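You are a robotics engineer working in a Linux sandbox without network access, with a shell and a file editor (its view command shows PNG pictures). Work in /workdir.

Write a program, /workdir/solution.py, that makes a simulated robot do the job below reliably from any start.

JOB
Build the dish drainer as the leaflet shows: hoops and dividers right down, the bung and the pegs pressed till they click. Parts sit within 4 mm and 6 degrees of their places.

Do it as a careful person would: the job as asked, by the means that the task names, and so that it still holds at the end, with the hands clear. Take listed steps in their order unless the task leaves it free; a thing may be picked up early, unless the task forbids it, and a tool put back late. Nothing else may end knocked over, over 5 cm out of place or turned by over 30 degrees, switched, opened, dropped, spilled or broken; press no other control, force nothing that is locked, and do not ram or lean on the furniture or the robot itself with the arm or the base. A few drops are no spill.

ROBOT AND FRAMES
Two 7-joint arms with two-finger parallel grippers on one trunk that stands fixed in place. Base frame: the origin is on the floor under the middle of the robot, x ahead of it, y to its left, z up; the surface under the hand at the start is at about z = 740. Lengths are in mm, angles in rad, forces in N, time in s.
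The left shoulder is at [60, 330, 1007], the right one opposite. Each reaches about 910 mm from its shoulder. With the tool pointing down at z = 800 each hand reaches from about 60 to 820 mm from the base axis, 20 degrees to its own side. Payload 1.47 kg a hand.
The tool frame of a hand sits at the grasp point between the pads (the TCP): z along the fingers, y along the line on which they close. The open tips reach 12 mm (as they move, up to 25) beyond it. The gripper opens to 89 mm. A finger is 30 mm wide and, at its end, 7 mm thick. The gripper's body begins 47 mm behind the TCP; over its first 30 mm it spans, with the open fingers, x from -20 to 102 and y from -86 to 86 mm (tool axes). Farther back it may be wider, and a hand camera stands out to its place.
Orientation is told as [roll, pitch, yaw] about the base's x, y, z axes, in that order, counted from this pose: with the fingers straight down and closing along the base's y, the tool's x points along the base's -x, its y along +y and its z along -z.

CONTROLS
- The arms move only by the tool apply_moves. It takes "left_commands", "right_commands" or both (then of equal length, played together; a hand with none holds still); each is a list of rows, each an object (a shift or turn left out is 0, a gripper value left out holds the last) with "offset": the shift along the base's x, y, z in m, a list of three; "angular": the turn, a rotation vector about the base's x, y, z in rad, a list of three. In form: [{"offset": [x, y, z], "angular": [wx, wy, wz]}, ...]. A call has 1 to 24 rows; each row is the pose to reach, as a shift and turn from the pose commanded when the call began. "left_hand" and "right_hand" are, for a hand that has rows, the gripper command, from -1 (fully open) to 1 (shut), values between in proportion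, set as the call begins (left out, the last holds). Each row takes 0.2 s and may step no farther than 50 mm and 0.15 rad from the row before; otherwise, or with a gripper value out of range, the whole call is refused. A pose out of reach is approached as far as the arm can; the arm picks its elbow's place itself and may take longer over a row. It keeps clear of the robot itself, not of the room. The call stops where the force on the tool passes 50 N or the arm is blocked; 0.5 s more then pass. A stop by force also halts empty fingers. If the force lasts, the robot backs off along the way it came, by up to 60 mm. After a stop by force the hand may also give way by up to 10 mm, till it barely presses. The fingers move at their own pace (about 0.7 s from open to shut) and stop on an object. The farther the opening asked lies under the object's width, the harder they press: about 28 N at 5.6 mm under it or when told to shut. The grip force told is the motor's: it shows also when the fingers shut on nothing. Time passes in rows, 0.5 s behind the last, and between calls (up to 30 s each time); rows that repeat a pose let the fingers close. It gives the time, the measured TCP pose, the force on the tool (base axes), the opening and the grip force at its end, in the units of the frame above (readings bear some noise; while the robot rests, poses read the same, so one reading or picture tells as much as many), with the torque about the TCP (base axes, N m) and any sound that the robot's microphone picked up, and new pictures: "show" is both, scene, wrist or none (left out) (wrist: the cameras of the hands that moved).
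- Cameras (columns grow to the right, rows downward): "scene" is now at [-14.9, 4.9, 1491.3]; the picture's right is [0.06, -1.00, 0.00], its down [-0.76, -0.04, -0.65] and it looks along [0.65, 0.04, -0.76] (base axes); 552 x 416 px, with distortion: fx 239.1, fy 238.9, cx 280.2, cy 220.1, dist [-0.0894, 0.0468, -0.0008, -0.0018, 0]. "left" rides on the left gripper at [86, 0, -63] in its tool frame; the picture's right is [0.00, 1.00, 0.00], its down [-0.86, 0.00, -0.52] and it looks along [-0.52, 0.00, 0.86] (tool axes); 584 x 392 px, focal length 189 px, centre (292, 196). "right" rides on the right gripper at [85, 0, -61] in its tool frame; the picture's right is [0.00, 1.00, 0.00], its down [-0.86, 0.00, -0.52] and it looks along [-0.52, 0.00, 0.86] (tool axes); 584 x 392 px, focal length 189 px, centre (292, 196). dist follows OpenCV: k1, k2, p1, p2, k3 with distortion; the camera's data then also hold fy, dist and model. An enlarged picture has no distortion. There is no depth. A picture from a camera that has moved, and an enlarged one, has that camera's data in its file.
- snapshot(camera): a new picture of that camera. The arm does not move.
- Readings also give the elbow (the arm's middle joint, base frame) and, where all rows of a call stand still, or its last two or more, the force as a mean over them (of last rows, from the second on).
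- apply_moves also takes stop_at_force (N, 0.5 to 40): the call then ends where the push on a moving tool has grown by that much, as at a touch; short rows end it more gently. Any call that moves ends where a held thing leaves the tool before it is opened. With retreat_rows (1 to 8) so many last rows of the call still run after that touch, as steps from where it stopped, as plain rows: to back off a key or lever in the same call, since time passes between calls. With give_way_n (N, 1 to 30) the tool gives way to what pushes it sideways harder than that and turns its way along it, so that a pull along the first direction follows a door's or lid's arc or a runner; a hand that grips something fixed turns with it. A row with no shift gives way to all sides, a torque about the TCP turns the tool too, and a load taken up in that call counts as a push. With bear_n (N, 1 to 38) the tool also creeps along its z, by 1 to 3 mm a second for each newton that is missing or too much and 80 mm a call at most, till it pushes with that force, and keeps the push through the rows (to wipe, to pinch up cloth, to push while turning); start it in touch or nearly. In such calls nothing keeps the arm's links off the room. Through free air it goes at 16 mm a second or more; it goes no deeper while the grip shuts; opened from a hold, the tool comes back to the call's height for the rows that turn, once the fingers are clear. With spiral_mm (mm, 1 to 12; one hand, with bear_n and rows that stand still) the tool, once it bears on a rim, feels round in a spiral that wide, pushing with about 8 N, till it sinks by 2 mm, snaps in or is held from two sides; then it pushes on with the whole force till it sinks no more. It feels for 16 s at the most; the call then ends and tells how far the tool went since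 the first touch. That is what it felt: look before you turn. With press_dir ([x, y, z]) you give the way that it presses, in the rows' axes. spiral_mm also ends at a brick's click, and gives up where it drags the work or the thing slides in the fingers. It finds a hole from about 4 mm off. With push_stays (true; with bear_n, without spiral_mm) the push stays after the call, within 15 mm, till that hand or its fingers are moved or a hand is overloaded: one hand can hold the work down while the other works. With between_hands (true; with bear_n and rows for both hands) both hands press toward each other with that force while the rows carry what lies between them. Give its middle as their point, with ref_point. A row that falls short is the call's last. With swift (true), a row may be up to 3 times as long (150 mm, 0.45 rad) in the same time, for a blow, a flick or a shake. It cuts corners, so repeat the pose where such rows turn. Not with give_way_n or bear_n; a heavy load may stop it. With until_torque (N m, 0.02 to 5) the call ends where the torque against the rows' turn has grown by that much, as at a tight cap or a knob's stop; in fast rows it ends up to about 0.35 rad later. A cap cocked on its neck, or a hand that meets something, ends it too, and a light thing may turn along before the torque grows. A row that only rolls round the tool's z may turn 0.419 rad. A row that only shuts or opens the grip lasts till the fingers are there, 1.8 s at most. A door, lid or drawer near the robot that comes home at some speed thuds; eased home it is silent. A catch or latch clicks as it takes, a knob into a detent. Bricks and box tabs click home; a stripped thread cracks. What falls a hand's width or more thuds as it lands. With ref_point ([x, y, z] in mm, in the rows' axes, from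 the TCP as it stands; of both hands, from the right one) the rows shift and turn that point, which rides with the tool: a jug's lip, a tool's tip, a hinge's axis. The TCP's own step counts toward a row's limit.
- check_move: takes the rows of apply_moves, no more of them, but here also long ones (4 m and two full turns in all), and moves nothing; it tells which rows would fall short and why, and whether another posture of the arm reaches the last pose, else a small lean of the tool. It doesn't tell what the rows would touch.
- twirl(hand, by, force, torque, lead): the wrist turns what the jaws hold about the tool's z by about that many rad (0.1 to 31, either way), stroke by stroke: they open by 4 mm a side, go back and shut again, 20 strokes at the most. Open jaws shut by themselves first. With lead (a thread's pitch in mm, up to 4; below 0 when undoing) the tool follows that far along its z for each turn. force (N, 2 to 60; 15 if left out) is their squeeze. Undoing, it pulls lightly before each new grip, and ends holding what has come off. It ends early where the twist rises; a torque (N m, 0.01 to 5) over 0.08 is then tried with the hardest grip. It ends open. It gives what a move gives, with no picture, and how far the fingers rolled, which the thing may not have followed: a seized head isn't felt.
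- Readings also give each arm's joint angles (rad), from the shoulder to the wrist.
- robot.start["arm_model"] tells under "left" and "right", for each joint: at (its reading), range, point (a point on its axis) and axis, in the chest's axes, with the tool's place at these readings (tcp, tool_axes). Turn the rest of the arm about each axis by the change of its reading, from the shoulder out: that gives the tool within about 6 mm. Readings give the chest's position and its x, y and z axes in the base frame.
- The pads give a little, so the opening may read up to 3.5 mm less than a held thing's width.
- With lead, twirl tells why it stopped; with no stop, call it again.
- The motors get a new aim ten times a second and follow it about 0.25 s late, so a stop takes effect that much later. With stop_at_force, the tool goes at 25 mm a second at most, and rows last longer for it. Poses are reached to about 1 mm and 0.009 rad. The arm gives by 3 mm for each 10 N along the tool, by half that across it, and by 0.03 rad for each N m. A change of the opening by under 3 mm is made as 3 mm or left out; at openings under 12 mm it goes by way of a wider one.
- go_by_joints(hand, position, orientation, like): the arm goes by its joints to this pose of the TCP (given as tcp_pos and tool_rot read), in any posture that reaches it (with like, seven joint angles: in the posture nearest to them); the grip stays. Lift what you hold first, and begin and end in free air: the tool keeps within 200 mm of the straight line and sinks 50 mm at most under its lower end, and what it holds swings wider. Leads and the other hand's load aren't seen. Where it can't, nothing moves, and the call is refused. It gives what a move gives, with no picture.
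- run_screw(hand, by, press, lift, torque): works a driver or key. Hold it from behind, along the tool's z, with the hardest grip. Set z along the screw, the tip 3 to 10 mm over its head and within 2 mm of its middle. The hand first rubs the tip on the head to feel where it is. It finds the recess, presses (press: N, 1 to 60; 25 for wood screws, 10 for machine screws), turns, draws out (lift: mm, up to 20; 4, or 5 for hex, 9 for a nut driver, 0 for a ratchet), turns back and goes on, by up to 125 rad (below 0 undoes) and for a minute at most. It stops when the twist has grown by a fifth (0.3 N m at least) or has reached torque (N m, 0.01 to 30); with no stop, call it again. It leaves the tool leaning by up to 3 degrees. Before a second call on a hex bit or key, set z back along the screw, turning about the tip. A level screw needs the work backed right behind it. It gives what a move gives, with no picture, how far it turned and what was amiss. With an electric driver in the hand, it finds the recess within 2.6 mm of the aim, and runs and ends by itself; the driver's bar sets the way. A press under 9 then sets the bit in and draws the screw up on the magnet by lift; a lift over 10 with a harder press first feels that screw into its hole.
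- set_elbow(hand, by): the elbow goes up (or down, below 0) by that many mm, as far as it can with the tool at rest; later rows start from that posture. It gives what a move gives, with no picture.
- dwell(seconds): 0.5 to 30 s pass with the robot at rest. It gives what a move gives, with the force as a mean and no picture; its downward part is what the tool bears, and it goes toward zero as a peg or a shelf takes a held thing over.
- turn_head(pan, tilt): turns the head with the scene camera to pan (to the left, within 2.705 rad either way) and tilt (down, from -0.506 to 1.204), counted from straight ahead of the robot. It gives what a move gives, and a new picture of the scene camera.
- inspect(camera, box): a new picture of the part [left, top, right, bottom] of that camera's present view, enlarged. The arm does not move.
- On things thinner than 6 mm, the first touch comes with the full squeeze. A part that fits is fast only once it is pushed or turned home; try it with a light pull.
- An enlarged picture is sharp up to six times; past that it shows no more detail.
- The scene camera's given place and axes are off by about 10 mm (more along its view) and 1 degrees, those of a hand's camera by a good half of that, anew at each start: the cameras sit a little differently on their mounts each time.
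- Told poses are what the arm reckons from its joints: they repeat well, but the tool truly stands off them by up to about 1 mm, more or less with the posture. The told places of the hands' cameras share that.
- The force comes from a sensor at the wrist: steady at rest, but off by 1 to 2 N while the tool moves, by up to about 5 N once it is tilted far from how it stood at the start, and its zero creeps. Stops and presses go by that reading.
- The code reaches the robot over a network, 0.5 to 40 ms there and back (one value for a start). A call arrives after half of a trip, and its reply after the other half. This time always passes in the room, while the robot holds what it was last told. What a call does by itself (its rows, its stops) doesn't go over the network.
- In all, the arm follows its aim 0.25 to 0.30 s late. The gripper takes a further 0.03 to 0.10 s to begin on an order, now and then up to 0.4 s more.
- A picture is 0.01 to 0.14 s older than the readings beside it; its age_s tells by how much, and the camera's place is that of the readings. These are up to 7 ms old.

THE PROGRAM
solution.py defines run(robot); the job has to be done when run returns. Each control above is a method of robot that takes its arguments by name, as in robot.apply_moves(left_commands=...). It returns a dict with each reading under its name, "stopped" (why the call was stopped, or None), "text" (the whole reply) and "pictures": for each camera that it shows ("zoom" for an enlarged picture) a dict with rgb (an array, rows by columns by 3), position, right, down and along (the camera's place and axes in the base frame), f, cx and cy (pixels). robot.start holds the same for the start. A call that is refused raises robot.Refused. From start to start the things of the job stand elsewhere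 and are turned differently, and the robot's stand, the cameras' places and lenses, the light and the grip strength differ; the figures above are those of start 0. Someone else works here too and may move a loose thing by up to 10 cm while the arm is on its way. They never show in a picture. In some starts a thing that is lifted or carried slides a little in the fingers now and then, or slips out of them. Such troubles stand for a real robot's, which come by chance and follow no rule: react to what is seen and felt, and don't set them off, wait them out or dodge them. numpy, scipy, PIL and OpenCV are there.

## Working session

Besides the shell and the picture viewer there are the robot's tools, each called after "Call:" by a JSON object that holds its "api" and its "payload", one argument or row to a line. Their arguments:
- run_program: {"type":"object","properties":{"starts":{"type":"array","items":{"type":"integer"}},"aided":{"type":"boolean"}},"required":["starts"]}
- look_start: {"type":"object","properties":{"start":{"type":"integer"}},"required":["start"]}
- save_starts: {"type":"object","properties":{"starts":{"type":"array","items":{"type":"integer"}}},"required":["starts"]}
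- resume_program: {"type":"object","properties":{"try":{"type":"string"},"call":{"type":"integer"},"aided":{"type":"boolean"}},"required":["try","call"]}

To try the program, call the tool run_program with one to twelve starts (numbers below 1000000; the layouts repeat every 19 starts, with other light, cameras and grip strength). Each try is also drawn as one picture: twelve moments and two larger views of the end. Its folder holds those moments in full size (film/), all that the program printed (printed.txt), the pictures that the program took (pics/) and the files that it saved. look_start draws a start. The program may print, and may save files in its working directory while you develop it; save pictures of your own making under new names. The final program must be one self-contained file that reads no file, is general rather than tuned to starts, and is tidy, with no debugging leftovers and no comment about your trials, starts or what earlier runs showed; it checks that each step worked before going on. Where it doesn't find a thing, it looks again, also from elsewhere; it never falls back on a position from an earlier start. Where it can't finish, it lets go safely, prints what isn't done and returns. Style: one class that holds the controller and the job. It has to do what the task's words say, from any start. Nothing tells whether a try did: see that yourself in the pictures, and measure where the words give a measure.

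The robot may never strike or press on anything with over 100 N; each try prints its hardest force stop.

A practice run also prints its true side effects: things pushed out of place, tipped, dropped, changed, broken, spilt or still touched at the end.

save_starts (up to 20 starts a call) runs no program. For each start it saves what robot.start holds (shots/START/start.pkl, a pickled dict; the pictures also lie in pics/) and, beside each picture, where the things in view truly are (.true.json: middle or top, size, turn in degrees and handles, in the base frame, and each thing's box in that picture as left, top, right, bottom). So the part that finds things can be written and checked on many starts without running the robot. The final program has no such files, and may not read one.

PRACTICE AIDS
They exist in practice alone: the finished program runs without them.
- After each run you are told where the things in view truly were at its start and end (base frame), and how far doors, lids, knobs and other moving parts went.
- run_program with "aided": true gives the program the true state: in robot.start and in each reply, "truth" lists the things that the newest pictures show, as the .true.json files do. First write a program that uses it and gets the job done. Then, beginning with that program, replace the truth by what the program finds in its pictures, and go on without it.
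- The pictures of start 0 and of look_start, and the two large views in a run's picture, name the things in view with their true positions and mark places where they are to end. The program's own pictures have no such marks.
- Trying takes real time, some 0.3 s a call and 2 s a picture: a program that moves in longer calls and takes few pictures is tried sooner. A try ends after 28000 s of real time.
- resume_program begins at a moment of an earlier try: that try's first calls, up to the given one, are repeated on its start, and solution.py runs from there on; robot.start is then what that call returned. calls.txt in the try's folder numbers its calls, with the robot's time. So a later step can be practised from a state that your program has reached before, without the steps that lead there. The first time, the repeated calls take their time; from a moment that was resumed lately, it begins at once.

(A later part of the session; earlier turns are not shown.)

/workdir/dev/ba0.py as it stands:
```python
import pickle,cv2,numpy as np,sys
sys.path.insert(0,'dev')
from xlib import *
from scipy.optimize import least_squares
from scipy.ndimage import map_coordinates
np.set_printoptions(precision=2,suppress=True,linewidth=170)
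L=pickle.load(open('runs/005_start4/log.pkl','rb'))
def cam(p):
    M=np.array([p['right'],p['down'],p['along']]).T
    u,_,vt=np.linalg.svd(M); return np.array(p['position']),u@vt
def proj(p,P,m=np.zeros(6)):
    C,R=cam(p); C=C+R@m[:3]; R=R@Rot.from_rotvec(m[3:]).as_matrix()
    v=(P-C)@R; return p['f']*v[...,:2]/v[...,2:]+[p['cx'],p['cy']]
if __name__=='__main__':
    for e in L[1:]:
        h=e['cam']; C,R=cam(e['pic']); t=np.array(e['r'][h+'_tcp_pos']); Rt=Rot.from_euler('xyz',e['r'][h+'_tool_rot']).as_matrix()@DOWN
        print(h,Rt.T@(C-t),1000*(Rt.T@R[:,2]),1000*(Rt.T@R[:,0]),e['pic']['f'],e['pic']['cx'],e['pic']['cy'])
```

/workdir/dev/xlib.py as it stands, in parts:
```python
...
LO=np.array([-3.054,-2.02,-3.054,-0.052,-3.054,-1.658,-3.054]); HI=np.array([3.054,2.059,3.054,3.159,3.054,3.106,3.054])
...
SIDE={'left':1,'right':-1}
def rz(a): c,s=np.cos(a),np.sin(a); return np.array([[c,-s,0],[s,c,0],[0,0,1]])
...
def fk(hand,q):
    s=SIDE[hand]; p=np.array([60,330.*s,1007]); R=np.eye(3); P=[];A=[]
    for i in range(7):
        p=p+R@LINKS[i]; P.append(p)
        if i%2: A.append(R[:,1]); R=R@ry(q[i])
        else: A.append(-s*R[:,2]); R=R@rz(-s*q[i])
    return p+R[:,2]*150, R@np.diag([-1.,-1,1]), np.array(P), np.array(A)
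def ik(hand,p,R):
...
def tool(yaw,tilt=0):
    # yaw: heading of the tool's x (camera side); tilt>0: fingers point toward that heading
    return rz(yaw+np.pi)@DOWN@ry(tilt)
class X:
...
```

Call:
{"api": "resume_program", "payload": {
  "try": "runs/006_start4",
  "call": 14,
  "aided": true
}}

```text
start 4: the program ran to its end; ended at 37 s after 15 calls; force stops 1, the hardest at 61 N; side effects: none; picture: runs/007_start4/film.png
truly, at the start (base frame, mm): drainer base middle [577.0, 16.0, 769.0], turned -91.0 degrees; plate hoop middle [659.0, 220.0, 802.0], turned -91.0 degrees; plate hoop middle [659.0, 263.0, 802.0], turned -91.0 degrees; plate hoop middle [660.0, 306.0, 802.0], turned -91.0 degrees; plate hoop middle [660.0, 349.0, 802.0], turned -91.0 degrees; plate hoop middle [661.0, 392.0, 802.0], turned -91.0 degrees; flatware caddy middle [714.0, -330.0, 792.0], turned 95.0 degrees; caddy divider middle [504.0, 247.0, 800.0], turned -91.0 degrees; caddy divider middle [505.0, 327.0, 800.0], turned -91.0 degrees; glass peg middle [485.0, -183.0, 803.0], turned -91.0 degrees; glass peg middle [484.0, -241.0, 803.0], turned -91.0 degrees; glass peg middle [484.0, -299.0, 803.0], turned -91.0 degrees; glass peg middle [483.0, -357.0, 803.0], turned -91.0 degrees; drain bung middle [584.0, -394.0, 767.0], turned 77.0 degrees; beige kit board middle [587.0, 16.0, 758.0], turned -91.0 degrees
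truly, at the end (base frame, mm): drainer base middle [577.0, 15.0, 769.0], turned -90.0 degrees; plate hoop middle [659.0, 220.0, 802.0], turned -91.0 degrees; plate hoop middle [659.0, 263.0, 802.0], turned -91.0 degrees; plate hoop middle [660.0, 306.0, 802.0], turned -91.0 degrees; plate hoop middle [660.0, 349.0, 802.0], turned -91.0 degrees; plate hoop middle [661.0, 392.0, 802.0], turned -91.0 degrees; flatware caddy middle [714.0, -330.0, 792.0], turned 95.0 degrees; caddy divider middle [504.0, 247.0, 800.0], turned -91.0 degrees; caddy divider middle [505.0, 327.0, 800.0], turned -91.0 degrees; glass peg middle [485.0, -183.0, 803.0], turned -91.0 degrees; glass peg middle [484.0, -241.0, 803.0], turned -91.0 degrees; glass peg middle [484.0, -299.0, 803.0], turned -91.0 degrees; glass peg middle [483.0, -357.0, 803.0], turned -91.0 degrees; drain bung middle [506.0, -106.0, 779.0], turned -13.0 degrees; beige kit board middle [587.0, 16.0, 758.0], turned -91.0 degrees; dish drainer leaflet middle [882.0, -4.0, 873.0], turned -91.0 degrees
tures']
still 32.2 [505.7, -105.9, 803.3] [-0.004, -0.004, 1.568] [-3.0, -0.5, 4.0] [-2.45, -0.25, 4.01] None ["right joints allow a turn about the tool's z of: [1.745, -5.76]", 'stops so far: 1, the hardest at 61 N'] ['stopped', 'text', "right joints allow a turn about the tool's z of", 'stops so far', 'truth', 'pictures']
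pull 33.1 [505.6, -106.9, 803.2] [-0.004, -0.004, 1.568] [-0.2, -1.4, -0.3] None stopped in row 1 (right hand): the force on the tool changed by as much as was asked; the commanded pose now lies on the row's line, as far along as the tool got ["right joints allow a turn about the tool's z of: [1.745, -5.76]", 'stops so far: 1, the hardest at 61 N', "stopped in row 1 (right hand): the force on the tool changed by as much as was asked; the commanded pose now lies on the row's line, as far along as the tool got"] ['stopped', 'text', "right joints allow a turn about the tool's z of", 'stops so far', 'stopped in row 1 (right hand)', 'truth', 'pictures']
still 34.1 [505.7, -106.9, 803.2] [-0.002, -0.002, 1.567] [-2.8, -2.7, 1.2] [-2.25, -2.39, 0.99] None ["right joints allow a turn about the tool's z of: [1.745, -5.76]", 'stops so far: 1, the hardest at 61 N'] ['stopped', 'text', "right joints allow a turn about the tool's z of", 'stops so far', 'truth', 'pictures']
back 34.8 [505.7, -106.9, 803.2] [-0.002, -0.002, 1.567] [-5.0, -3.6, 6.3] None None ["right joints allow a turn about the tool's z of: [1.745, -5.76]", 'stops so far: 1, the hardest at 61 N'] ['stopped', 'text', "right joints allow a turn about the tool's z of", 'stops so far', 'truth', 'pictures']
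open 36.2 [505.6, -106.9, 803.1] [-0.002, -0.002, 1.567] [0.0, -0.1, 0.0] [-0.13, -0.2, 0.1] None ["right joints allow a turn about the tool's z of: [1.745, -5.76]", 'stops so far: 1, the hardest at 61 N'] ['stopped', 'text', "right joints allow a turn about the tool's z of", 'stops so far', 'truth', 'pictures']
up 37.1 [506.5, -106.3, 879.3] [-0.007, -0.009, 1.567] [-0.2, 0.1, 0.1] None None ["right joints allow a turn about the tool's z of: [1.047, -5.236]", 'stops so far: 1, the hardest at 61 N'] ['stopped', 'text', "right joints allow a turn about the tool's z of", 'stops so far', 'truth', 'pictures']
[{'name': 'drainer base', 'centre': [577.0, 15.0, 769.0], 'size': [300.0, 220.0, 35.0], 'yaw': -90.0, 'tilt': 0, 'foot_top_z': [752.0, 787.0]}, {'name': 'drain bung', 'centre': [506.0, -106.0, 779.0], 'size': [30.0, 30.0, 30.0], 'yaw': -13.0, 'tilt': 0, 'foot_top_z': [764.0, 794.0]}]
```

```bash
cd /workdir; sed "s/\"right joints allow[^\"]*\",\?//g; s/\['stopped'.*//" runs/007_start4/printed.txt | head -9 | cut -c1-600
```

```text
start 22.1 [504.8, -107.3, 820.0] [-0.001, 0.003, 1.569] [-0.1, 0.0, 0.1] [0.02, 0.16, 0.03] None [] 
touch 23.3 [505.5, -105.9, 813.4] [-0.001, 0.003, 1.569] [0.2, 0.1, 0.8] None stopped in row 1 (right hand): the force on the tool changed by as much as was asked; the commanded pose now lies on the row's line, as far along as the tool got [ "stopped in row 1 (right hand): the force on the tool changed by as much as was asked; the commanded pose now lies on the row's line, as far along as the tool got"] 
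still 24.3 [505.3, -106.1, 813.5] [-0.005, 0.0, 1.569] [2.3, 1.8, 1.7] [1.49, 1.28, 1.42] None [] 
bear20 25.8 [505.6, -106.3, 809.8] [-0.005, 0.001, 1.569] [-6.1, -2.1, 19.1] [-3.95, -1.21, 14.74] None [] 
still 26.7 [505.6, -106.3, 809.8] [-0.005, 0.001, 1.569] [-6.0, -2.2, 18.9] [-5.92, -2.22, 18.95] None [] 
bear38 29.3 [505.9, -105.7, 803.3] [-0.011, -0.005, 1.568] [-1.3, -0.3, 37.3] [-3.85, -1.57, 32.7] None [ 'heard: snap'] 
still 30.2 [505.9, -105.7, 803.3] [-0.009, -0.005, 1.568] [-1.4, -0.3, 37.2] [-1.53, -0.38, 37.2] None [] 
stop40 31.2 [505.7, -105.9, 803.3] [-0.005, -0.004, 1.568] [-3.2, -0.2, 4.5] None stopped in row 1 (right hand): the force on the tool passed its limit at 61 N (the readings are from after the stop); the commanded pose is now the measured one [ 'stops so far: 1, the hardest at 61 N', 'stopped in row 1 (right hand): the force on the tool passed its limit at 61 N (the readings are from after the stop); the commanded pose is now the measured one'] 
still 32.2 [505.7, -105.9, 803.3] [-0.004, -0.004, 1.568] [-3.0, -0.5, 4.0] [-2.45, -0.25, 4.01] None [ 'stops so far: 1, the hardest at 61 N'] 
```

```bash
cd /workdir; cat > dev/truth.py <<'EOF'
import json,numpy as np
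NM={'drainer base':'base','plate hoop':'hoop','flatware caddy':'caddy','caddy divider':'divider','glass peg':'peg','drain bung':'bung','beige kit board':'board'}
def truth(s):
    T={}
    for c in ['scene','left','right']:
        for t in json.load(open(f'/workdir/shots/{s}/pics/000_{c}.true.json'))['things']:
            if t['name'] in NM: T[(t['name'],tuple(t['centre']))]=t
    out={}
    for t in T.values(): out.setdefault(NM[t['name']],[]).append(t)
    return out
EOF
cat > dev/reach0.py <<'EOF'
from xlib import *; from truth import truth
def ok(h,p,R):
    q=ik(h,np.array(p,float),R); return q is not None and q[3]>0.8 and abs(q[6])<2.85 and (q>LO+.1).all() and (q<HI-.1).all()
def oks(h,P,hd,t,zs): return all(ok(h,[P[0],P[1],z],tool(hd,t)) for z in zs)
def best(P,yp,Q,yq,zp,zq,rnd):
    for t in (0,5,-5,10,-10,15,-15,20,25,30,35,40,45):
        for h in ('left','right'):
            s=SIDE[h]; tr=np.radians(t)
            if rnd:
                a=[np.arctan2(X[1]-330*s,X[0]-60) for X in (P,Q)]; A=[a[0]];Bq=[a[1]]
            else: A=[yp+np.pi/2,yp-np.pi/2]; Bq=[yq+np.pi/2,yq-np.pi/2]
            if any(oks(h,P,a,tr,zp) for a in A) and any(oks(h,Q,a,tr,zq) for a in Bq): return f'{h[0]}{t}'
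    return 'XX'
for s in range(19):
    T=truth(s); b=T['base'][0]; by=np.radians(b['yaw']); W=lambda x,y: b['centre'][:2]+rz(by)[:2,:2]@[x,y]
    SL,SR=np.array([60,330]),np.array([60,-330]); o=[]
    def grp(k,slots,side,yo,zp,zq,rnd,po=0):
        S=sorted(slots,key=lambda p:-np.linalg.norm(p-(SL if side>0 else SR))); P=sorted(T[k],key=lambda t:np.linalg.norm(t['centre'][:2]-(SR if side>0 else SL)))
        o.append(k+': '+' '.join(best(p['centre'],np.radians(p['yaw'])+po,q,by+yo,zp,zq,rnd) for p,q in zip(P,S)))
    grp('bung',[W(122,-70)],-1,0,(792,870),(804,870),1)
    grp('hoop',[W(-118+34*k,42) for k in range(5)],1,0,(850,930),(856,930),0)
    grp('caddy',[W(100,42)],-1,0,(827,945),(850,945),0)
    grp('divider',[W(100,25),W(100,59)],1,np.pi/2,(850,965),(875,965),0,np.pi/2)
    grp('peg',[W(-118+64*k,-70) for k in range(4)],-1,0,(840,975),(862,975),1)
    print(s,b['yaw'],' | '.join(o))
EOF
python3 dev/reach0.py
```

```text
0 -170.0 bung: r0 | hoop: l10 l0 l0 l0 l0 | caddy: r0 | divider: l0 l0 | peg: l0 l0 r5 r0
1 -89.0 bung: r0 | hoop: l10 l5 l5 l5 l5 | caddy: r35 | divider: XX l30 | peg: l5 r10 r5 r0
2 91.0 bung: r25 | hoop: l0 l0 l0 l0 l0 | caddy: r5 | divider: l0 l0 | peg: l0 l5 r10 r5
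3 -86.0 bung: r0 | hoop: l0 l0 l0 l0 l0 | caddy: r20 | divider: l10 l0 | peg: l0 r0 r0 r0
4 -91.0 bung: r0 | hoop: l0 l0 l0 l0 l0 | caddy: r0 | divider: l15 l5 | peg: l0 r0 r0 r0
5 81.0 bung: l30 | hoop: l0 l0 l0 l0 l0 | caddy: r20 | divider: l0 l0 | peg: l5 l5 r10 r0
6 -90.0 bung: r0 | hoop: l0 l0 l0 l0 l0 | caddy: r10 | divider: l25 l10 | peg: l0 l5 r0 r0
7 -92.0 bung: r0 | hoop: l15 l15 l10 l5 l5 | caddy: r5 | divider: r35 l45 | peg: r10 r0 r0 r0
8 93.0 bung: r15 | hoop: l15 l10 l0 l0 l0 | caddy: r0 | divider: l0 l0 | peg: l10 r10 r5 r0
9 -91.0 bung: r0 | hoop: l0 l0 l0 l0 l0 | caddy: r0 | divider: l5 l0 | peg: l0 r0 r0 r0
10 -90.0 bung: r0 | hoop: l0 l0 l0 l0 l0 | caddy: r0 | divider: l0 l0 | peg: l0 l0 r0 r0
11 -90.0 bung: r0 | hoop: l0 l0 l0 l0 l5 | caddy: r15 | divider: l20 l0 | peg: l0 l0 l10 r0
12 87.0 bung: r5 | hoop: l0 l0 l0 l0 l0 | caddy: r0 | divider: l0 l0 | peg: r5 r0 r0 r0
13 -106.0 bung: r0 | hoop: l0 l0 l0 l0 l0 | caddy: r0 | divider: l0 l0 | peg: l0 l0 r0 r0
14 -92.0 bung: r0 | hoop: l5 l0 l0 l0 l0 | caddy: r0 | divider: r5 l20 | peg: r0 r0 r0 r0
15 -90.0 bung: r0 | hoop: l0 l0 l0 l0 l0 | caddy: r0 | divider: r15 l10 | peg: r0 r0 r0 r0
16 178.0 bung: r0 | hoop: l15 l0 l0 l0 l0 | caddy: r0 | divider: l0 l0 | peg: l0 l5 r5 r0
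17 -90.0 bung: r0 | hoop: l0 l0 l0 l0 l0 | caddy: r5 | divider: l0 l0 | peg: l0 l0 l0 r0
18 171.0 bung: r0 | hoop: l30 l10 l0 l0 l0 | caddy: r0 | divider: l0 l0 | peg: l5 l10 r0 r0
```

```bash
cd /workdir; python3 - <<'EOF'
import cv2,numpy as np,sys
ims=[]
for s in (2,5,6,8,9,11,13,16,17,18,1,3):
    for c in ('right',):
        im=cv2.imread(f'shots/{s}/pics/000_{c if s not in (1,) else "left"}.png')[110:290,130:584]; im=im.copy(); cv2.putText(im,str(s),(3,14),0,0.5,(0,0,255)); ims.append(im)
cv2.imwrite('/tmp/m.png',np.vstack([np.hstack(ims[i:i+3]) for i in range(0,12,3)]))
EOF
```

```text
(no output)
```

View /tmp/m.png

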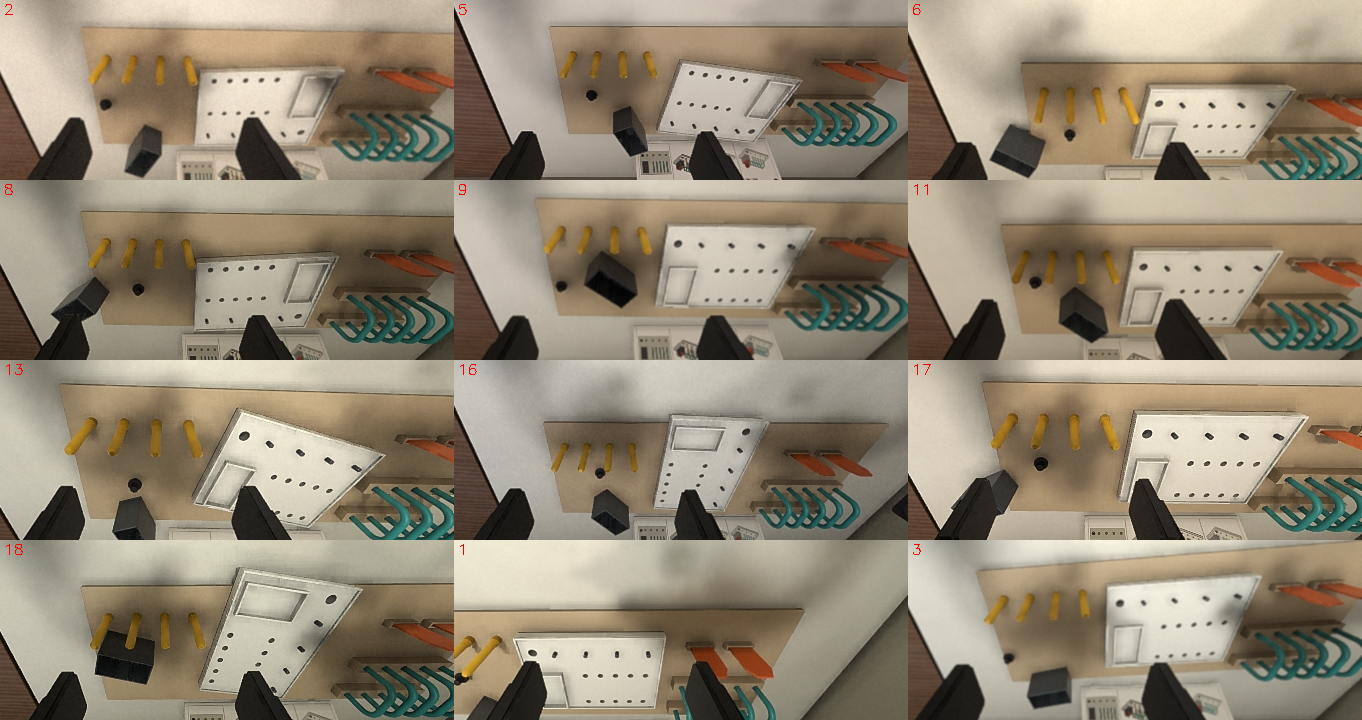

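```bash
cd /workdir; cat > dev/reach1.py <<'EOF'
from xlib import *; from truth import truth
from scipy.optimize import minimize
def maxq4(h,p,R,free3=True):
    p=np.array(p,float); s=SIDE[h]; sh=np.array([60,330*s,1007.])
    q=ik(h,p-0.25*(p-sh)*[1,1,0],R)
    if q is None: return None
    def con(q):
        t,Rt,_,_=fk(h,q); return np.r_[(p-t)/100,Rot.from_matrix(R@Rt.T).as_rotvec()]
    b=list(zip(LO,HI)); b[3]=(0.4,3)
    if not free3: b[2]=(0,0)
    else: b[2]=(-1.2,1.2)
    r=minimize(lambda q:-q[3],q,constraints={'type':'eq','fun':con},bounds=b,method='SLSQP')
    return r.x.round(2) if np.abs(con(r.x)).max()<1e-3 else None
def tcp(P,hd,t): R=tool(np.radians(hd),np.radians(t)); return np.array(P)-10*R[:,2],R
for name,h,P,hd in (('s1 far','left',(738,-21,946),-89),('s1 far','right',(738,-21,946),91),('s1 pick','right',(601,307,860),91),('s7 far','left',(728,-111,946),-92),('s7 far','right',(728,-111,946),88),('s7 pick1','right',(606,223,860),88),('s7 near','left',(694,-110,946),-92),('s7 pick2','right',(609,303,860),88),('s1 caddy','right',(829,-231,850),-41)):
    for t in (25,30,35,40,45,50):
        p,R=tcp(P,hd,t); a=maxq4(h,p,R,False); b=maxq4(h,p,R)
        if b is not None: print(name,h,t,None if a is None else a[3],b)
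EOF
python3 dev/reach1.py
```

```text
s1 far left 35 0.58 [ 0.12  1.12  0.64  0.61 -0.    1.25 -1.2 ]
s1 far left 40 0.74 [ 0.01  1.09  0.75  0.78  0.    1.14 -1.23]
s1 far left 45 0.84 [-0.08  1.1   0.86  0.88  0.    1.06 -1.26]
s1 far left 50 0.91 [-0.16  1.13  0.96  0.96 -0.    1.   -1.3 ]
s1 far right 30 0.55 [ 0.11  1.1   0.56  0.58 -0.    1.35 -1.25]
s1 far right 35 0.71 [-0.    1.06  0.68  0.74  0.    1.25 -1.27]
s1 far right 40 0.81 [-0.09  1.06  0.79  0.84  0.    1.18 -1.3 ]
s1 far right 45 0.87 [-0.17  1.09  0.89  0.92 -0.    1.12 -1.33]
s1 far right 50 0.92 [-0.24  1.12  0.98  0.97 -0.    1.07 -1.36]
s1 pick right 45 0.65 [ 0.52  1.29  0.68  0.7  -0.    0.74 -1.02]
s1 pick right 50 0.78 [ 0.43  1.28  0.78  0.84 -0.    0.62 -1.09]
s7 far right 25 0.99 [-0.11  0.86  0.56  1.    0.    1.23 -1.29]
s7 far right 30 1.04 [-0.21  0.87  0.68  1.07 -0.    1.18 -1.31]
s7 far right 35 1.09 [-0.3   0.9   0.79  1.12  0.    1.13 -1.33]
s7 far right 40 1.13 [-0.39  0.94  0.89  1.16 -0.    1.09 -1.35]
s7 far right 45 1.16 [-0.46  0.99  0.98  1.2  -0.    1.05 -1.38]
s7 far right 50 1.18 [-0.52  1.04  1.06  1.23 -0.    1.02 -1.41]
s7 pick1 right 25 0.85 [ 0.54  1.06  0.37  0.86  0.    0.95 -0.86]
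s7 pick1 right 30 1.0 [ 0.45  1.02  0.48  1.02  0.    0.81 -0.9 ]
s7 pick1 right 35 1.1 [ 0.36  1.01  0.58  1.13 -0.    0.69 -0.94]
s7 pick1 right 40 1.17 [ 0.27  1.02  0.68  1.22  0.    0.59 -0.99]
s7 pick1 right 45 1.22 [ 0.19  1.05  0.78  1.29 -0.    0.5  -1.05]
s7 pick1 right 50 1.26 [ 0.11  1.1   0.88  1.34  0.    0.42 -1.12]
s7 near left 35 0.65 [ 0.24  1.09  0.62  0.67 -0.    1.17 -1.13]
s7 near left 40 0.8 [ 0.13  1.07  0.74  0.83  0.    1.06 -1.16]
s7 near left 45 0.9 [ 0.04  1.07  0.85  0.94  0.    0.97 -1.2 ]
s7 near left 50 0.97 [-0.04  1.1   0.95  1.02 -0.    0.9  -1.24]
s7 pick2 right 45 0.7 [ 0.5   1.27  0.66  0.75 -0.    0.69 -0.98]
s7 pick2 right 50 0.81 [ 0.42  1.27  0.77  0.88  0.    0.57 -1.04]
s1 caddy right 25 0.77 [ 0.38  1.12 -0.4   0.79 -0.    1.01  0.97]
s1 caddy right 30 0.92 [ 0.48  1.08 -0.5   0.94 -0.    0.88  1.01]
s1 caddy right 35 1.02 [ 0.57  1.07 -0.6   1.05  0.    0.77  1.05]
s1 caddy right 40 1.09 [ 0.65  1.08 -0.71  1.14 -0.    0.68  1.1 ]
s1 caddy right 45 1.14 [ 0.73  1.11 -0.81  1.2  -0.    0.61  1.16]
s1 caddy right 50 1.18 [ 0.81  1.16 -0.9   1.25  0.    0.54  1.22]
```

```bash
cd /workdir; ls; ls dev runs; cat dev/xlib.py; cat dev/fit0.py
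```

```text
dev
pics
runs
shots
solution.py
start0
dev:
ba0.py
ba1.pkl
ba1.py
ba2.py
dump.py
e1.py
e2.py
e3.py
fit0.py
kin0.py
meas.py
meas2.py
mont.py
reach0.py
reach1.py
room.py
truth.py
xlib.py

runs:
002_start1
003_start0
004_start0
005_start4
006_start4
007_start4
import numpy as np, pickle, cv2
from scipy.spatial.transform import Rotation as Rot
DOWN=np.diag([-1.,1,-1])
LO=np.array([-3.054,-2.02,-3.054,-0.052,-3.054,-1.658,-3.054]); HI=np.array([3.054,2.059,3.054,3.159,3.054,3.106,3.054])
LINKS=np.array([[0,0,0],[0,0,0],[0,0,293.],[52.5,0,0],[-77.5,0,342.5],[0,0,0],[-76,0,97.]])
SIDE={'left':1,'right':-1}
def rz(a): c,s=np.cos(a),np.sin(a); return np.array([[c,-s,0],[s,c,0],[0,0,1]])
def ry(a): c,s=np.cos(a),np.sin(a); return np.array([[c,0,s],[0,1,0],[-s,0,c]])
def rx(a): c,s=np.cos(a),np.sin(a); return np.array([[1,0,0],[0,c,-s],[0,s,c]])
def fk(hand,q):
    s=SIDE[hand]; p=np.array([60,330.*s,1007]); R=np.eye(3); P=[];A=[]
    for i in range(7):
        p=p+R@LINKS[i]; P.append(p)
        if i%2: A.append(R[:,1]); R=R@ry(q[i])
        else: A.append(-s*R[:,2]); R=R@rz(-s*q[i])
    return p+R[:,2]*150, R@np.diag([-1.,-1,1]), np.array(P), np.array(A)
def ik(hand,p,R):
    s=SIDE[hand]; w=p-247*R[:,2]; b=np.arctan2(w[1]-330*s,w[0]-60)
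    q=np.array([-s*b,0.4,0,1.4,0,1.3,0])
    R0=fk(hand,q)[1]; q[6]=-s*np.arctan2(R[:,0]@R0[:,1],R[:,0]@R0[:,0])
    free=[0,1,3,4,5,6]
    for it in range(40):
        t,Rt,P,A=fk(hand,q)
        e=np.r_[p-t,200*Rot.from_matrix(R@Rt.T).as_rotvec()]
        if np.abs(e).max()<0.05:
            q[6]=(q[6]+np.pi)%(2*np.pi)-np.pi
            return q
        J=np.r_[np.cross(A,t-P).T,200*A.T][:,free]
        d=np.linalg.solve(J.T@J+20*np.eye(6),J.T@e)
        q[free]+=d*min(1,0.4/np.abs(d).max()); q[3]=max(q[3],0.42)
    return None
def tool(yaw,tilt=0):
    # yaw: heading of the tool's x (camera side); tilt>0: fingers point toward that heading
    return rz(yaw+np.pi)@DOWN@ry(tilt)
class X:
    def __init__(s,robot):
        s.robot=robot; s.r=robot.start; s.log=[]
    def pose(s,hand):
        return np.array(s.r[hand+'_tcp_pos']), Rot.from_euler('xyz',s.r[hand+'_tool_rot']).as_matrix()@DOWN
    def jgo(s,hand,p,R):
        p=np.array(p,float); q=ik(hand,p,R)
        if q is None: print('no ik',hand,p); return False
        try:
            s.r=s.robot.go_by_joints(hand=hand,position=list(p),orientation=list(Rot.from_matrix(R@DOWN).as_euler('xyz')),like=list(np.clip(q,LO,HI)))
        except s.robot.Refused as e:
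            print('refused',hand,p,q.round(2),e); return False
        print('jgo',hand,p,q.round(2),'->',s.r[hand+'_tcp_pos'],np.round(s.r[hand+'_joint angles'],2),s.r['time_s'],s.r['stopped'])
        return True
    def go(s,hand,p,R=None,step=40,hold=0,grip=None,**kw):
        c,R0=s.pose(hand)
        w=np.zeros(3) if R is None else Rot.from_matrix(R@R0.T).as_rotvec()
        d=np.array(p)-c
        n=int(max(1,np.ceil(np.linalg.norm(d)/step),np.ceil(np.linalg.norm(w)/0.13)))
        rows=[{'offset':list(d*(i+1)/n/1000),'angular':list(w*(i+1)/n)} for i in range(n)]
        rows+=[rows[-1]]*hold
        if grip is not None: kw[hand+'_hand']=grip
        s.r=s.robot.apply_moves(**{hand+'_commands':rows},**kw)
        print('go',hand,np.round(p,1),'->',s.r[hand+'_tcp_pos'],s.r[hand+'_tool_rot'],s.r[hand+'_wrist_force'],s.r[hand+'_finger_gap'],s.r['time_s'],s.r['stopped'])
    def pic(s,cam,box=None,tag=''):
        z=s.robot.snapshot(camera=cam) if box is None else s.robot.inspect(camera=cam,box=[int(b) for b in box])
        p=list(z['pictures'].values())[0]
        s.log.append(dict(cam=cam,tag=tag,pic=p,r={k:v for k,v in s.r.items() if k not in('pictures','arm_model')},truth=z.get('truth'),taken=z.get('taken')))
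        return p
    def zoom_at(s,cam,P,z,tag=''):
        p,R=s.pose(cam); a=0.5445
        C=p+R@[86,0,-63.]; Rc=R@np.array([[0,1,0],[-np.cos(a),0,-np.sin(a)],[-np.sin(a),0,np.cos(a)]]).T
        v=Rc.T@(np.array(P)-C); u=189.2*v[:2]/v[2]+[292,196]; h=np.array([292,196])/z
        u=np.clip(u,h,[584,392]-h)
        return s.pic(cam,np.r_[u-h,u+h],tag)
    def save(s): pickle.dump(s.log,open('log.pkl','wb'))
from ba0 import *
from types import SimpleNamespace as NS
H,z,M,yaw=pickle.load(open('dev/ba1.pkl','rb'))
def view(i):
    e=L[i]; p=e['pic']; m=M[e['cam']]; C,R=cam(p); C=C+R@m[:3]; R=R@Rot.from_rotvec(m[3:]).as_matrix()
    return NS(C=C,R=R,f=p['f'],c=np.array([p['cx'],p['cy']]),rgb=p['rgb'].astype('f4'))
def project(v,P):
    q=(P-v.C)@v.R; return v.f*q[...,:2]/q[...,2:]+v.c
def ring(r,z,n=32):
    a=np.arange(n)*2*np.pi/n; return np.c_[r*np.cos(a),r*np.sin(a),np.full(n,z)]
def lathe(prof): return [np.r_[ring(*a),ring(*b)] for a,b in zip(prof,prof[1:])]
def hoop(half=45,r=6,bend=25,top=93,n=6,z0=24):
    st=[(np.array([0,half,z0]),0.)]+[(np.array([0,half-bend+bend*np.cos(a),top-bend+bend*np.sin(a)]),a) for a in np.linspace(0,np.pi/2,n+1)]
    rings=[c+ring(r,0,24)@rx(a).T for c,a in st]; rings+= [q*[1,-1,1] for q in rings[::-1]]
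    return [np.r_[a,b] for a,b in zip(rings,rings[1:])]
def outline(v,pieces,step=4):
    # returns (piece, i, j, frac), normals
    hulls=[]
    for P in pieces:
        uv=project(v,P); idx=cv2.convexHull(uv.astype('f4'),returnPoints=False)[:,0]; h=uv[idx]
        d=np.roll(h,-1,0)-h; ln=np.linalg.norm(d,axis=1)+1e-9; nrm=np.c_[d[:,1],-d[:,0]]/ln[:,None]
        hulls.append((idx,h,d,ln,nrm))
    out=[];N=[];off=0
    for k,(idx,h,d,ln,nrm) in enumerate(hulls):
        cum=np.r_[0,np.cumsum(ln)]; s=np.arange(step/2,cum[-1],step); e=np.searchsorted(cum,s)-1; fr=(s-cum[e])/ln[e]
        pts=h[e]+d[e]*fr[:,None]+0.3*nrm[e]; keep=np.ones(len(s),bool)
        for m,(_,h2,_,_,n2) in enumerate(hulls):
            if m!=k: keep&=((pts@n2.T-(h2*n2).sum(1)).max(1)>0)
        out.append(np.c_[off+idx[e],off+np.roll(idx,-1)[e],fr][keep]); N.append(nrm[e][keep]); off+=len(pieces[k])
    return np.concatenate(out),np.concatenate(N)
def pts3(pieces,S):
    P=np.concatenate(pieces); return P[S[:,0].astype(int)]*(1-S[:,2:])+P[S[:,1].astype(int)]*S[:,2:]
def member(kind,c):
    r,g,b=c[...,0]+4,c[...,1]+4,c[...,2]+4
    if kind=='teal': return (g>1.25*r)&(b>1.1*r)
    if kind=='orange': return (r>1.65*g)&(r>2.2*b)
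    if kind=='yellow': return (g>1.9*b)&(g>0.6*r)
    if kind=='dark': return c.max(-1)<75
def edges(v,uv,N,kind,reach):
    t=np.arange(-reach-2,reach+2.01,0.25); Q=(uv[:,None]+N[:,None]*t[:,None]-.5).astype('f4')
    c=cv2.remap(v.rgb,Q[...,0],Q[...,1],cv2.INTER_LINEAR,borderMode=cv2.BORDER_REPLICATE)
    g=np.linalg.norm(c[:,12:-4]-c[:,4:-12],axis=2); ok=member(kind,c[:,:-16])&~member(kind,c[:,16:])
    g=g*ok; j=np.clip(g.argmax(1),4,g.shape[1]-5); i=np.arange(len(j))[:,None]; w=j[:,None]+np.arange(-4,5)
    gg=np.linalg.norm(c[:,9:-7]-c[:,7:-9],axis=2)[i,w]**2
    d=(t[8:-8][w]*gg).sum(1)/(gg.sum(1)+1e-9)
    return d,(g.max(1)>15)&(uv>2).all(1)&(uv<[582,390]).all(1)
def fit(fn,x,views,kind,reaches=(12,8,4,3,3),prior=None):
    x=np.array(x,float); x0=x.copy()
    for reach in reaches:
        data=[]
        for v in views:
            pc=fn(x); S,N=outline(v,pc); uv=project(v,pts3(pc,S)); d,ok=edges(v,uv,N,kind,reach)
            data.append((v,S[ok],N[ok],(uv+N*d[:,None])[ok]))
        def res(x):
            pc=fn(x); return np.concatenate([((project(v,pts3(pc,S))-E)*N).sum(1) for v,S,N,E in data]+[(x-x0)/(prior or 3)])
        s=least_squares(res,x,loss='cauchy',f_scale=reach/6); x=s.x
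    print(kind,x,'med',np.median(np.abs(s.fun)),len(s.fun))
    ims=[]
    for v,S,N,E in data:
        im=cv2.resize(v.rgb[...,::-1],None,fx=2,fy=2).clip(0,255).astype('u1'); pc=fn(x); S,N=outline(v,pc)
        U=project(v,pts3(pc,S))
        for u in U: cv2.circle(im,(int(u[0]*2),int(u[1]*2)),1,(255,0,255),-1)
        lo=np.maximum(U.min(0)*2-15,0).astype(int); hi=(U.max(0)*2+15).astype(int); ims.append(im[lo[1]:hi[1],lo[0]:hi[0]])
    return x,ims
def place(pieces,x,y,z,yaw,a=0,b=0): R=rz(np.radians(yaw))@rx(np.radians(a))@ry(np.radians(b)); return [p@R.T+[x,y,z] for p in pieces]
def box(w,l,z0,z1): return np.array([[i*w/2,j*l/2,k] for i in(-1,1) for j in(-1,1) for k in (z0,z1)])
if __name__=='__main__':
    from meas import stack
    V=lambda *a:[view(i) for i in a]
    x,i1=fit(lambda x:place(hoop(*x[4:8]),x[0],x[1],752,x[2],0,x[3]),[659,220,-91,0,45,6,25,93],V(10,12,9,11),'teal')
    def div(w,t,h,c,ch): return [np.array([[sx*a,sy*t/2,b] for sx in(-1,1) for sy in(-1,1) for a,b in((w/2,16),(w/2,h-ch),(c/2,h))])]
    x,i2=fit(lambda x:place(div(*x[4:]),x[0],x[1],752,x[2],x[3]),[504,247,-91,0,47,4,96,26,20],V(14,16,13,15),'orange')
    x,i3=fit(lambda x:place(lathe([(x[2],0),(x[2],x[3]),(x[4],x[5]),(x[4],x[6]),(x[7],x[8])]),x[0],x[1],752,0),[484,-241,10,13,7.5,22,96,4,103],V(26,25),'yellow')
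    x,i4=fit(lambda x:place([np.r_[ring(x[2],0),ring(x[2],10)],np.r_[ring(x[3],x[4]),ring(x[3],x[5])],np.r_[ring(x[6],10),ring(x[6],x[7]),ring(x[8],x[9])]],x[0],x[1],752,0),[584,-394,9,15,8,11,8,27,6,30],V(28,32,27),'dark')
    x,i5=fit(lambda x:place([box(x[3],x[4],0,x[5])],x[0],x[1],752,x[2]),[714,-330,95,55,105,80],V(30,32,29,31),'dark')
    stack([i1[:2]+i2[:2]+i3[:1]+i4[:1],i5[:2]],'/tmp/m.png')
    # studs
    for k,lx in enumerate((-115,-53,9,71)):
        c=np.r_[577,16]+rz(yaw)[:2,:2]@[lx,-70]
        x,im=fit(lambda x:place([np.r_[ring(x[2],0),ring(x[2],x[3])]],x[0],x[1],z,0),[*c,4,13],V(1,3,4,5,6,7,17,18,19,20,21,22,23),'dark',(3,3,2,2))
        print((x[:2]-[577,16])@rz(yaw)[:2,:2])
```

```bash
cd /workdir; cat dev/ba2.py; cat dev/truth.py; cat dev/mont.py; cat dev/dump.py; cat dev/meas.py; cat dev/reach1.py; cat dev/e3.py
```

```text
exec(open('dev/ba1.py').read().split("x0=np.r_")[0])
import copy
a=np.arcsin(0.5175); Rc=np.array([[0,1,0],[-np.cos(a),0,-np.sin(a)],[-np.sin(a),0,np.cos(a)]]).T
L0=copy.deepcopy(L)
for mode in ('cam','tcp','fk'):
    for e,e0 in zip(L[1:],L0[1:]):
        h=e['cam']
        if mode=='cam': continue
        if mode=='tcp': t=np.array(e['r'][h+'_tcp_pos']); Rt=Rot.from_euler('xyz',e['r'][h+'_tool_rot']).as_matrix()@DOWN
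        else: t,Rt=fk(h,e['r'][h+'_joint angles'])[:2]
        R=Rt@Rc; e['pic'].update(position=t+Rt@[86.2,0,-63.7 if h=='left' else -62.6],right=R[:,0],down=R[:,1],along=R[:,2])
    s=least_squares(res,np.r_[W[:,:2].ravel(),775,np.zeros(12),6.5,10],loss='soft_l1',f_scale=0.3,x_scale='jac')
    H,z,M,rr=unpack(s.x); D=res(s.x,True)
    print(mode,'z',z,np.median(np.abs(s.fun)),[ (M[h][:3],np.degrees(M[h][3:])) for h in M])
    m=np.array([D[D[:,0]==i,2:].mean(0) for i in sorted(set(D[:,0]))]); print(m.T, m[:8].std(0), m[8:].std(0))
import json,numpy as np
NM={'drainer base':'base','plate hoop':'hoop','flatware caddy':'caddy','caddy divider':'divider','glass peg':'peg','drain bung':'bung','beige kit board':'board'}
def truth(s):
    T={}
    for c in ['scene','left','right']:
        for t in json.load(open(f'/workdir/shots/{s}/pics/000_{c}.true.json'))['things']:
            if t['name'] in NM: T[(t['name'],tuple(t['centre']))]=t
    out={}
    for t in T.values(): out.setdefault(NM[t['name']],[]).append(t)
    return out
import sys, cv2, numpy as np
out=sys.argv[1]; cols=int(sys.argv[2]); sc=float(sys.argv[3]); fs=sys.argv[4:]
ims=[]
for f in fs:
    rot=f.endswith(':r')
    if rot: f=f[:-2]
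    im=cv2.imread(f)
    if rot: im=im[::-1,::-1].copy()
    im=cv2.resize(im,None,fx=sc,fy=sc,interpolation=cv2.INTER_CUBIC if sc>1 else cv2.INTER_AREA)
    cv2.putText(im,'/'.join(f.split('/')[-3::2]),(3,12),0,0.4,(0,0,255),1)
    ims.append(im)
h=max(i.shape[0] for i in ims); w=max(i.shape[1] for i in ims)
rows=(len(ims)+cols-1)//cols
M=np.zeros((rows*h,cols*w,3),np.uint8)
for k,i in enumerate(ims):
    M[k//cols*h:k//cols*h+i.shape[0],k%cols*w:k%cols*w+i.shape[1]]=i
cv2.imwrite(out,M)
import pickle,cv2,sys,os,glob
L=pickle.load(open(sys.argv[1],'rb'))
os.makedirs('/tmp/v/p',exist_ok=True)
for f in glob.glob('/tmp/v/p/*'): os.remove(f)
for i,e in enumerate(L): cv2.imwrite(f'/tmp/v/p/{i:02d}.png',e['pic']['rgb'][...,::-1])
print([(i,e['tag']) for i,e in enumerate(L)])
from ba0 import *
H,z,M,yaw=pickle.load(open('dev/ba1.pkl','rb'))
def ortho(i,O,ex,ey,ext,sc=6,grid=10):
    e=L[i]; x0,x1,y0,y1=ext
    X,Y=np.meshgrid(np.arange(x0,x1,1/sc),np.arange(y1,y0,-1/sc))
    P=np.array(O)+X[...,None]*np.array(ex)+Y[...,None]*np.array(ey)
    U=proj(e['pic'],P,M[e['cam']])-.5
    im=cv2.remap(e['pic']['rgb'][...,::-1],U[...,0].astype('f4'),U[...,1].astype('f4'),cv2.INTER_CUBIC)
    return im
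def grid(im,ext,sc,g=10):
    x0,x1,y0,y1=ext; o=im.copy()
    for x in range(int(np.ceil(x0/g))*g,int(x1),g):
        u=int(round((x-x0)*sc)); cv2.line(o,(u,0),(u,im.shape[0]),(255,255,255),1); cv2.putText(im,str(x),(u+1,10),0,0.35,(0,255,255))
    for y in range(int(np.ceil(y0/g))*g,int(y1),g):
        v=int(round((y1-y)*sc)); cv2.line(o,(0,v),(im.shape[1],v),(255,255,255),1); cv2.putText(im,str(y),(1,v-1),0,0.35,(0,255,255))
    return cv2.addWeighted(im,.75,o,.25,0)
def gam(im,g): return (255*(im/255.)**g).astype(np.uint8)
def stack(rows,f):
    w=max(sum(i.shape[1] for i in r) for r in rows); out=[]
    for r in rows:
        h=max(i.shape[0] for i in r); a=np.hstack([np.pad(i,((0,h-i.shape[0]),(0,0),(0,0))) for i in r]); out.append(np.pad(a,((0,0),(0,w-a.shape[1]),(0,0))))
    cv2.imwrite(f,np.vstack(out))
if __name__=='__main__':
    R=rz(yaw); ex,ey=R[:,0],R[:,1]; ez=[0,0,1]
    def o(i,O,a,b,ext,sc,g=1): return grid(gam(ortho(i,O,a,b,ext,sc),g),ext,sc)
    R9=rz(np.radians(95))
    stack([[o(10,[659,220,752],ey,ez,(-60,60,0,105),5),o(14,[504,247,752],ex,ez,(-35,35,0,105),5),o(26,[484,-241,752],[0.55,0.83,0],ez,(-20,20,0,105),5),o(28,[584,-394,752],[1,0,0],ez,(-20,20,-15,45),9,0.5)],
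       [o(30,[714,-330,832],R9[:,1],R9[:,0],(-60,60,-35,35),6,0.5),o(32,[714,-330,832],R9[:,1],R9[:,0],(-60,60,-35,35),6,0.5)]],'/tmp/m.png')
    stack([[o(7,[577,16,786],ex,ey,(-160,160,-120,120),3),o(23,[577,16,786],ex,ey,(-160,160,-120,120),3)]],'/tmp/m2.png')
from xlib import *; from truth import truth
from scipy.optimize import minimize
def maxq4(h,p,R,free3=True):
    p=np.array(p,float); s=SIDE[h]; sh=np.array([60,330*s,1007.])
    q=ik(h,p-0.25*(p-sh)*[1,1,0],R)
    if q is None: return None
    def con(q):
        t,Rt,_,_=fk(h,q); return np.r_[(p-t)/100,Rot.from_matrix(R@Rt.T).as_rotvec()]
    b=list(zip(LO,HI)); b[3]=(0.4,3)
    if not free3: b[2]=(0,0)
    else: b[2]=(-1.2,1.2)
    r=minimize(lambda q:-q[3],q,constraints={'type':'eq','fun':con},bounds=b,method='SLSQP')
    return r.x.round(2) if np.abs(con(r.x)).max()<1e-3 else None
def tcp(P,hd,t): R=tool(np.radians(hd),np.radians(t)); return np.array(P)-10*R[:,2],R
for name,h,P,hd in (('s1 far','left',(738,-21,946),-89),('s1 far','right',(738,-21,946),91),('s1 pick','right',(601,307,860),91),('s7 far','left',(728,-111,946),-92),('s7 far','right',(728,-111,946),88),('s7 pick1','right',(606,223,860),88),('s7 near','left',(694,-110,946),-92),('s7 pick2','right',(609,303,860),88),('s1 caddy','right',(829,-231,850),-41)):
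    for t in (25,30,35,40,45,50):
        p,R=tcp(P,hd,t); a=maxq4(h,p,R,False); b=maxq4(h,p,R)
        if b is not None: print(name,h,t,None if a is None else a[3],b)
def run(robot):
    x=X(robot); h='right'
    def show(t):
        r=x.r; print(t,r['time_s'],r[h+'_tcp_pos'],r[h+'_tool_rot'],r[h+'_wrist_force'],r.get(h+'_mean force'),r['stopped'],[l for l in r['text'].split('\n') if not any(l.startswith(k) for k in('left_','right_','time','chest','head'))], [k for k in r if not any(k.startswith(j) for j in('left_','right_','time','chest','head'))])
    def mv(t,rows,**kw):
        x.r=robot.apply_moves(right_commands=[{'offset':list(np.array(o)/1000)} for o in rows],**kw); show(t)
    x.r=robot.dwell(seconds=0.5); show('start')
    mv('touch',[[0,0,-15]],stop_at_force=4)
    mv('still',[[0,0,0]]*2)
    mv('bear20',[[0,0,0]]*5,bear_n=20)
    mv('still',[[0,0,0]]*2)
    mv('bear38',[[0,0,0]]*10,bear_n=38,give_way_n=2)
    mv('still',[[0,0,0]]*2)
    mv('stop40',[[0,0,-40]],stop_at_force=40)
    mv('still',[[0,0,0]]*2)
    mv('pull',[[0,0,10]],stop_at_force=4)
    mv('still',[[0,0,0]]*2)
    mv('back',[[0,0,-3]])
    mv('open',[[0,0,0]],right_hand=0.2)
    mv('up',[[0,0,40],[0,0,80]])
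    x.pic('right'); print([t for t in x.log[-1]['truth'] if 'bung' in t['name'] or 'base' in t['name']])
```

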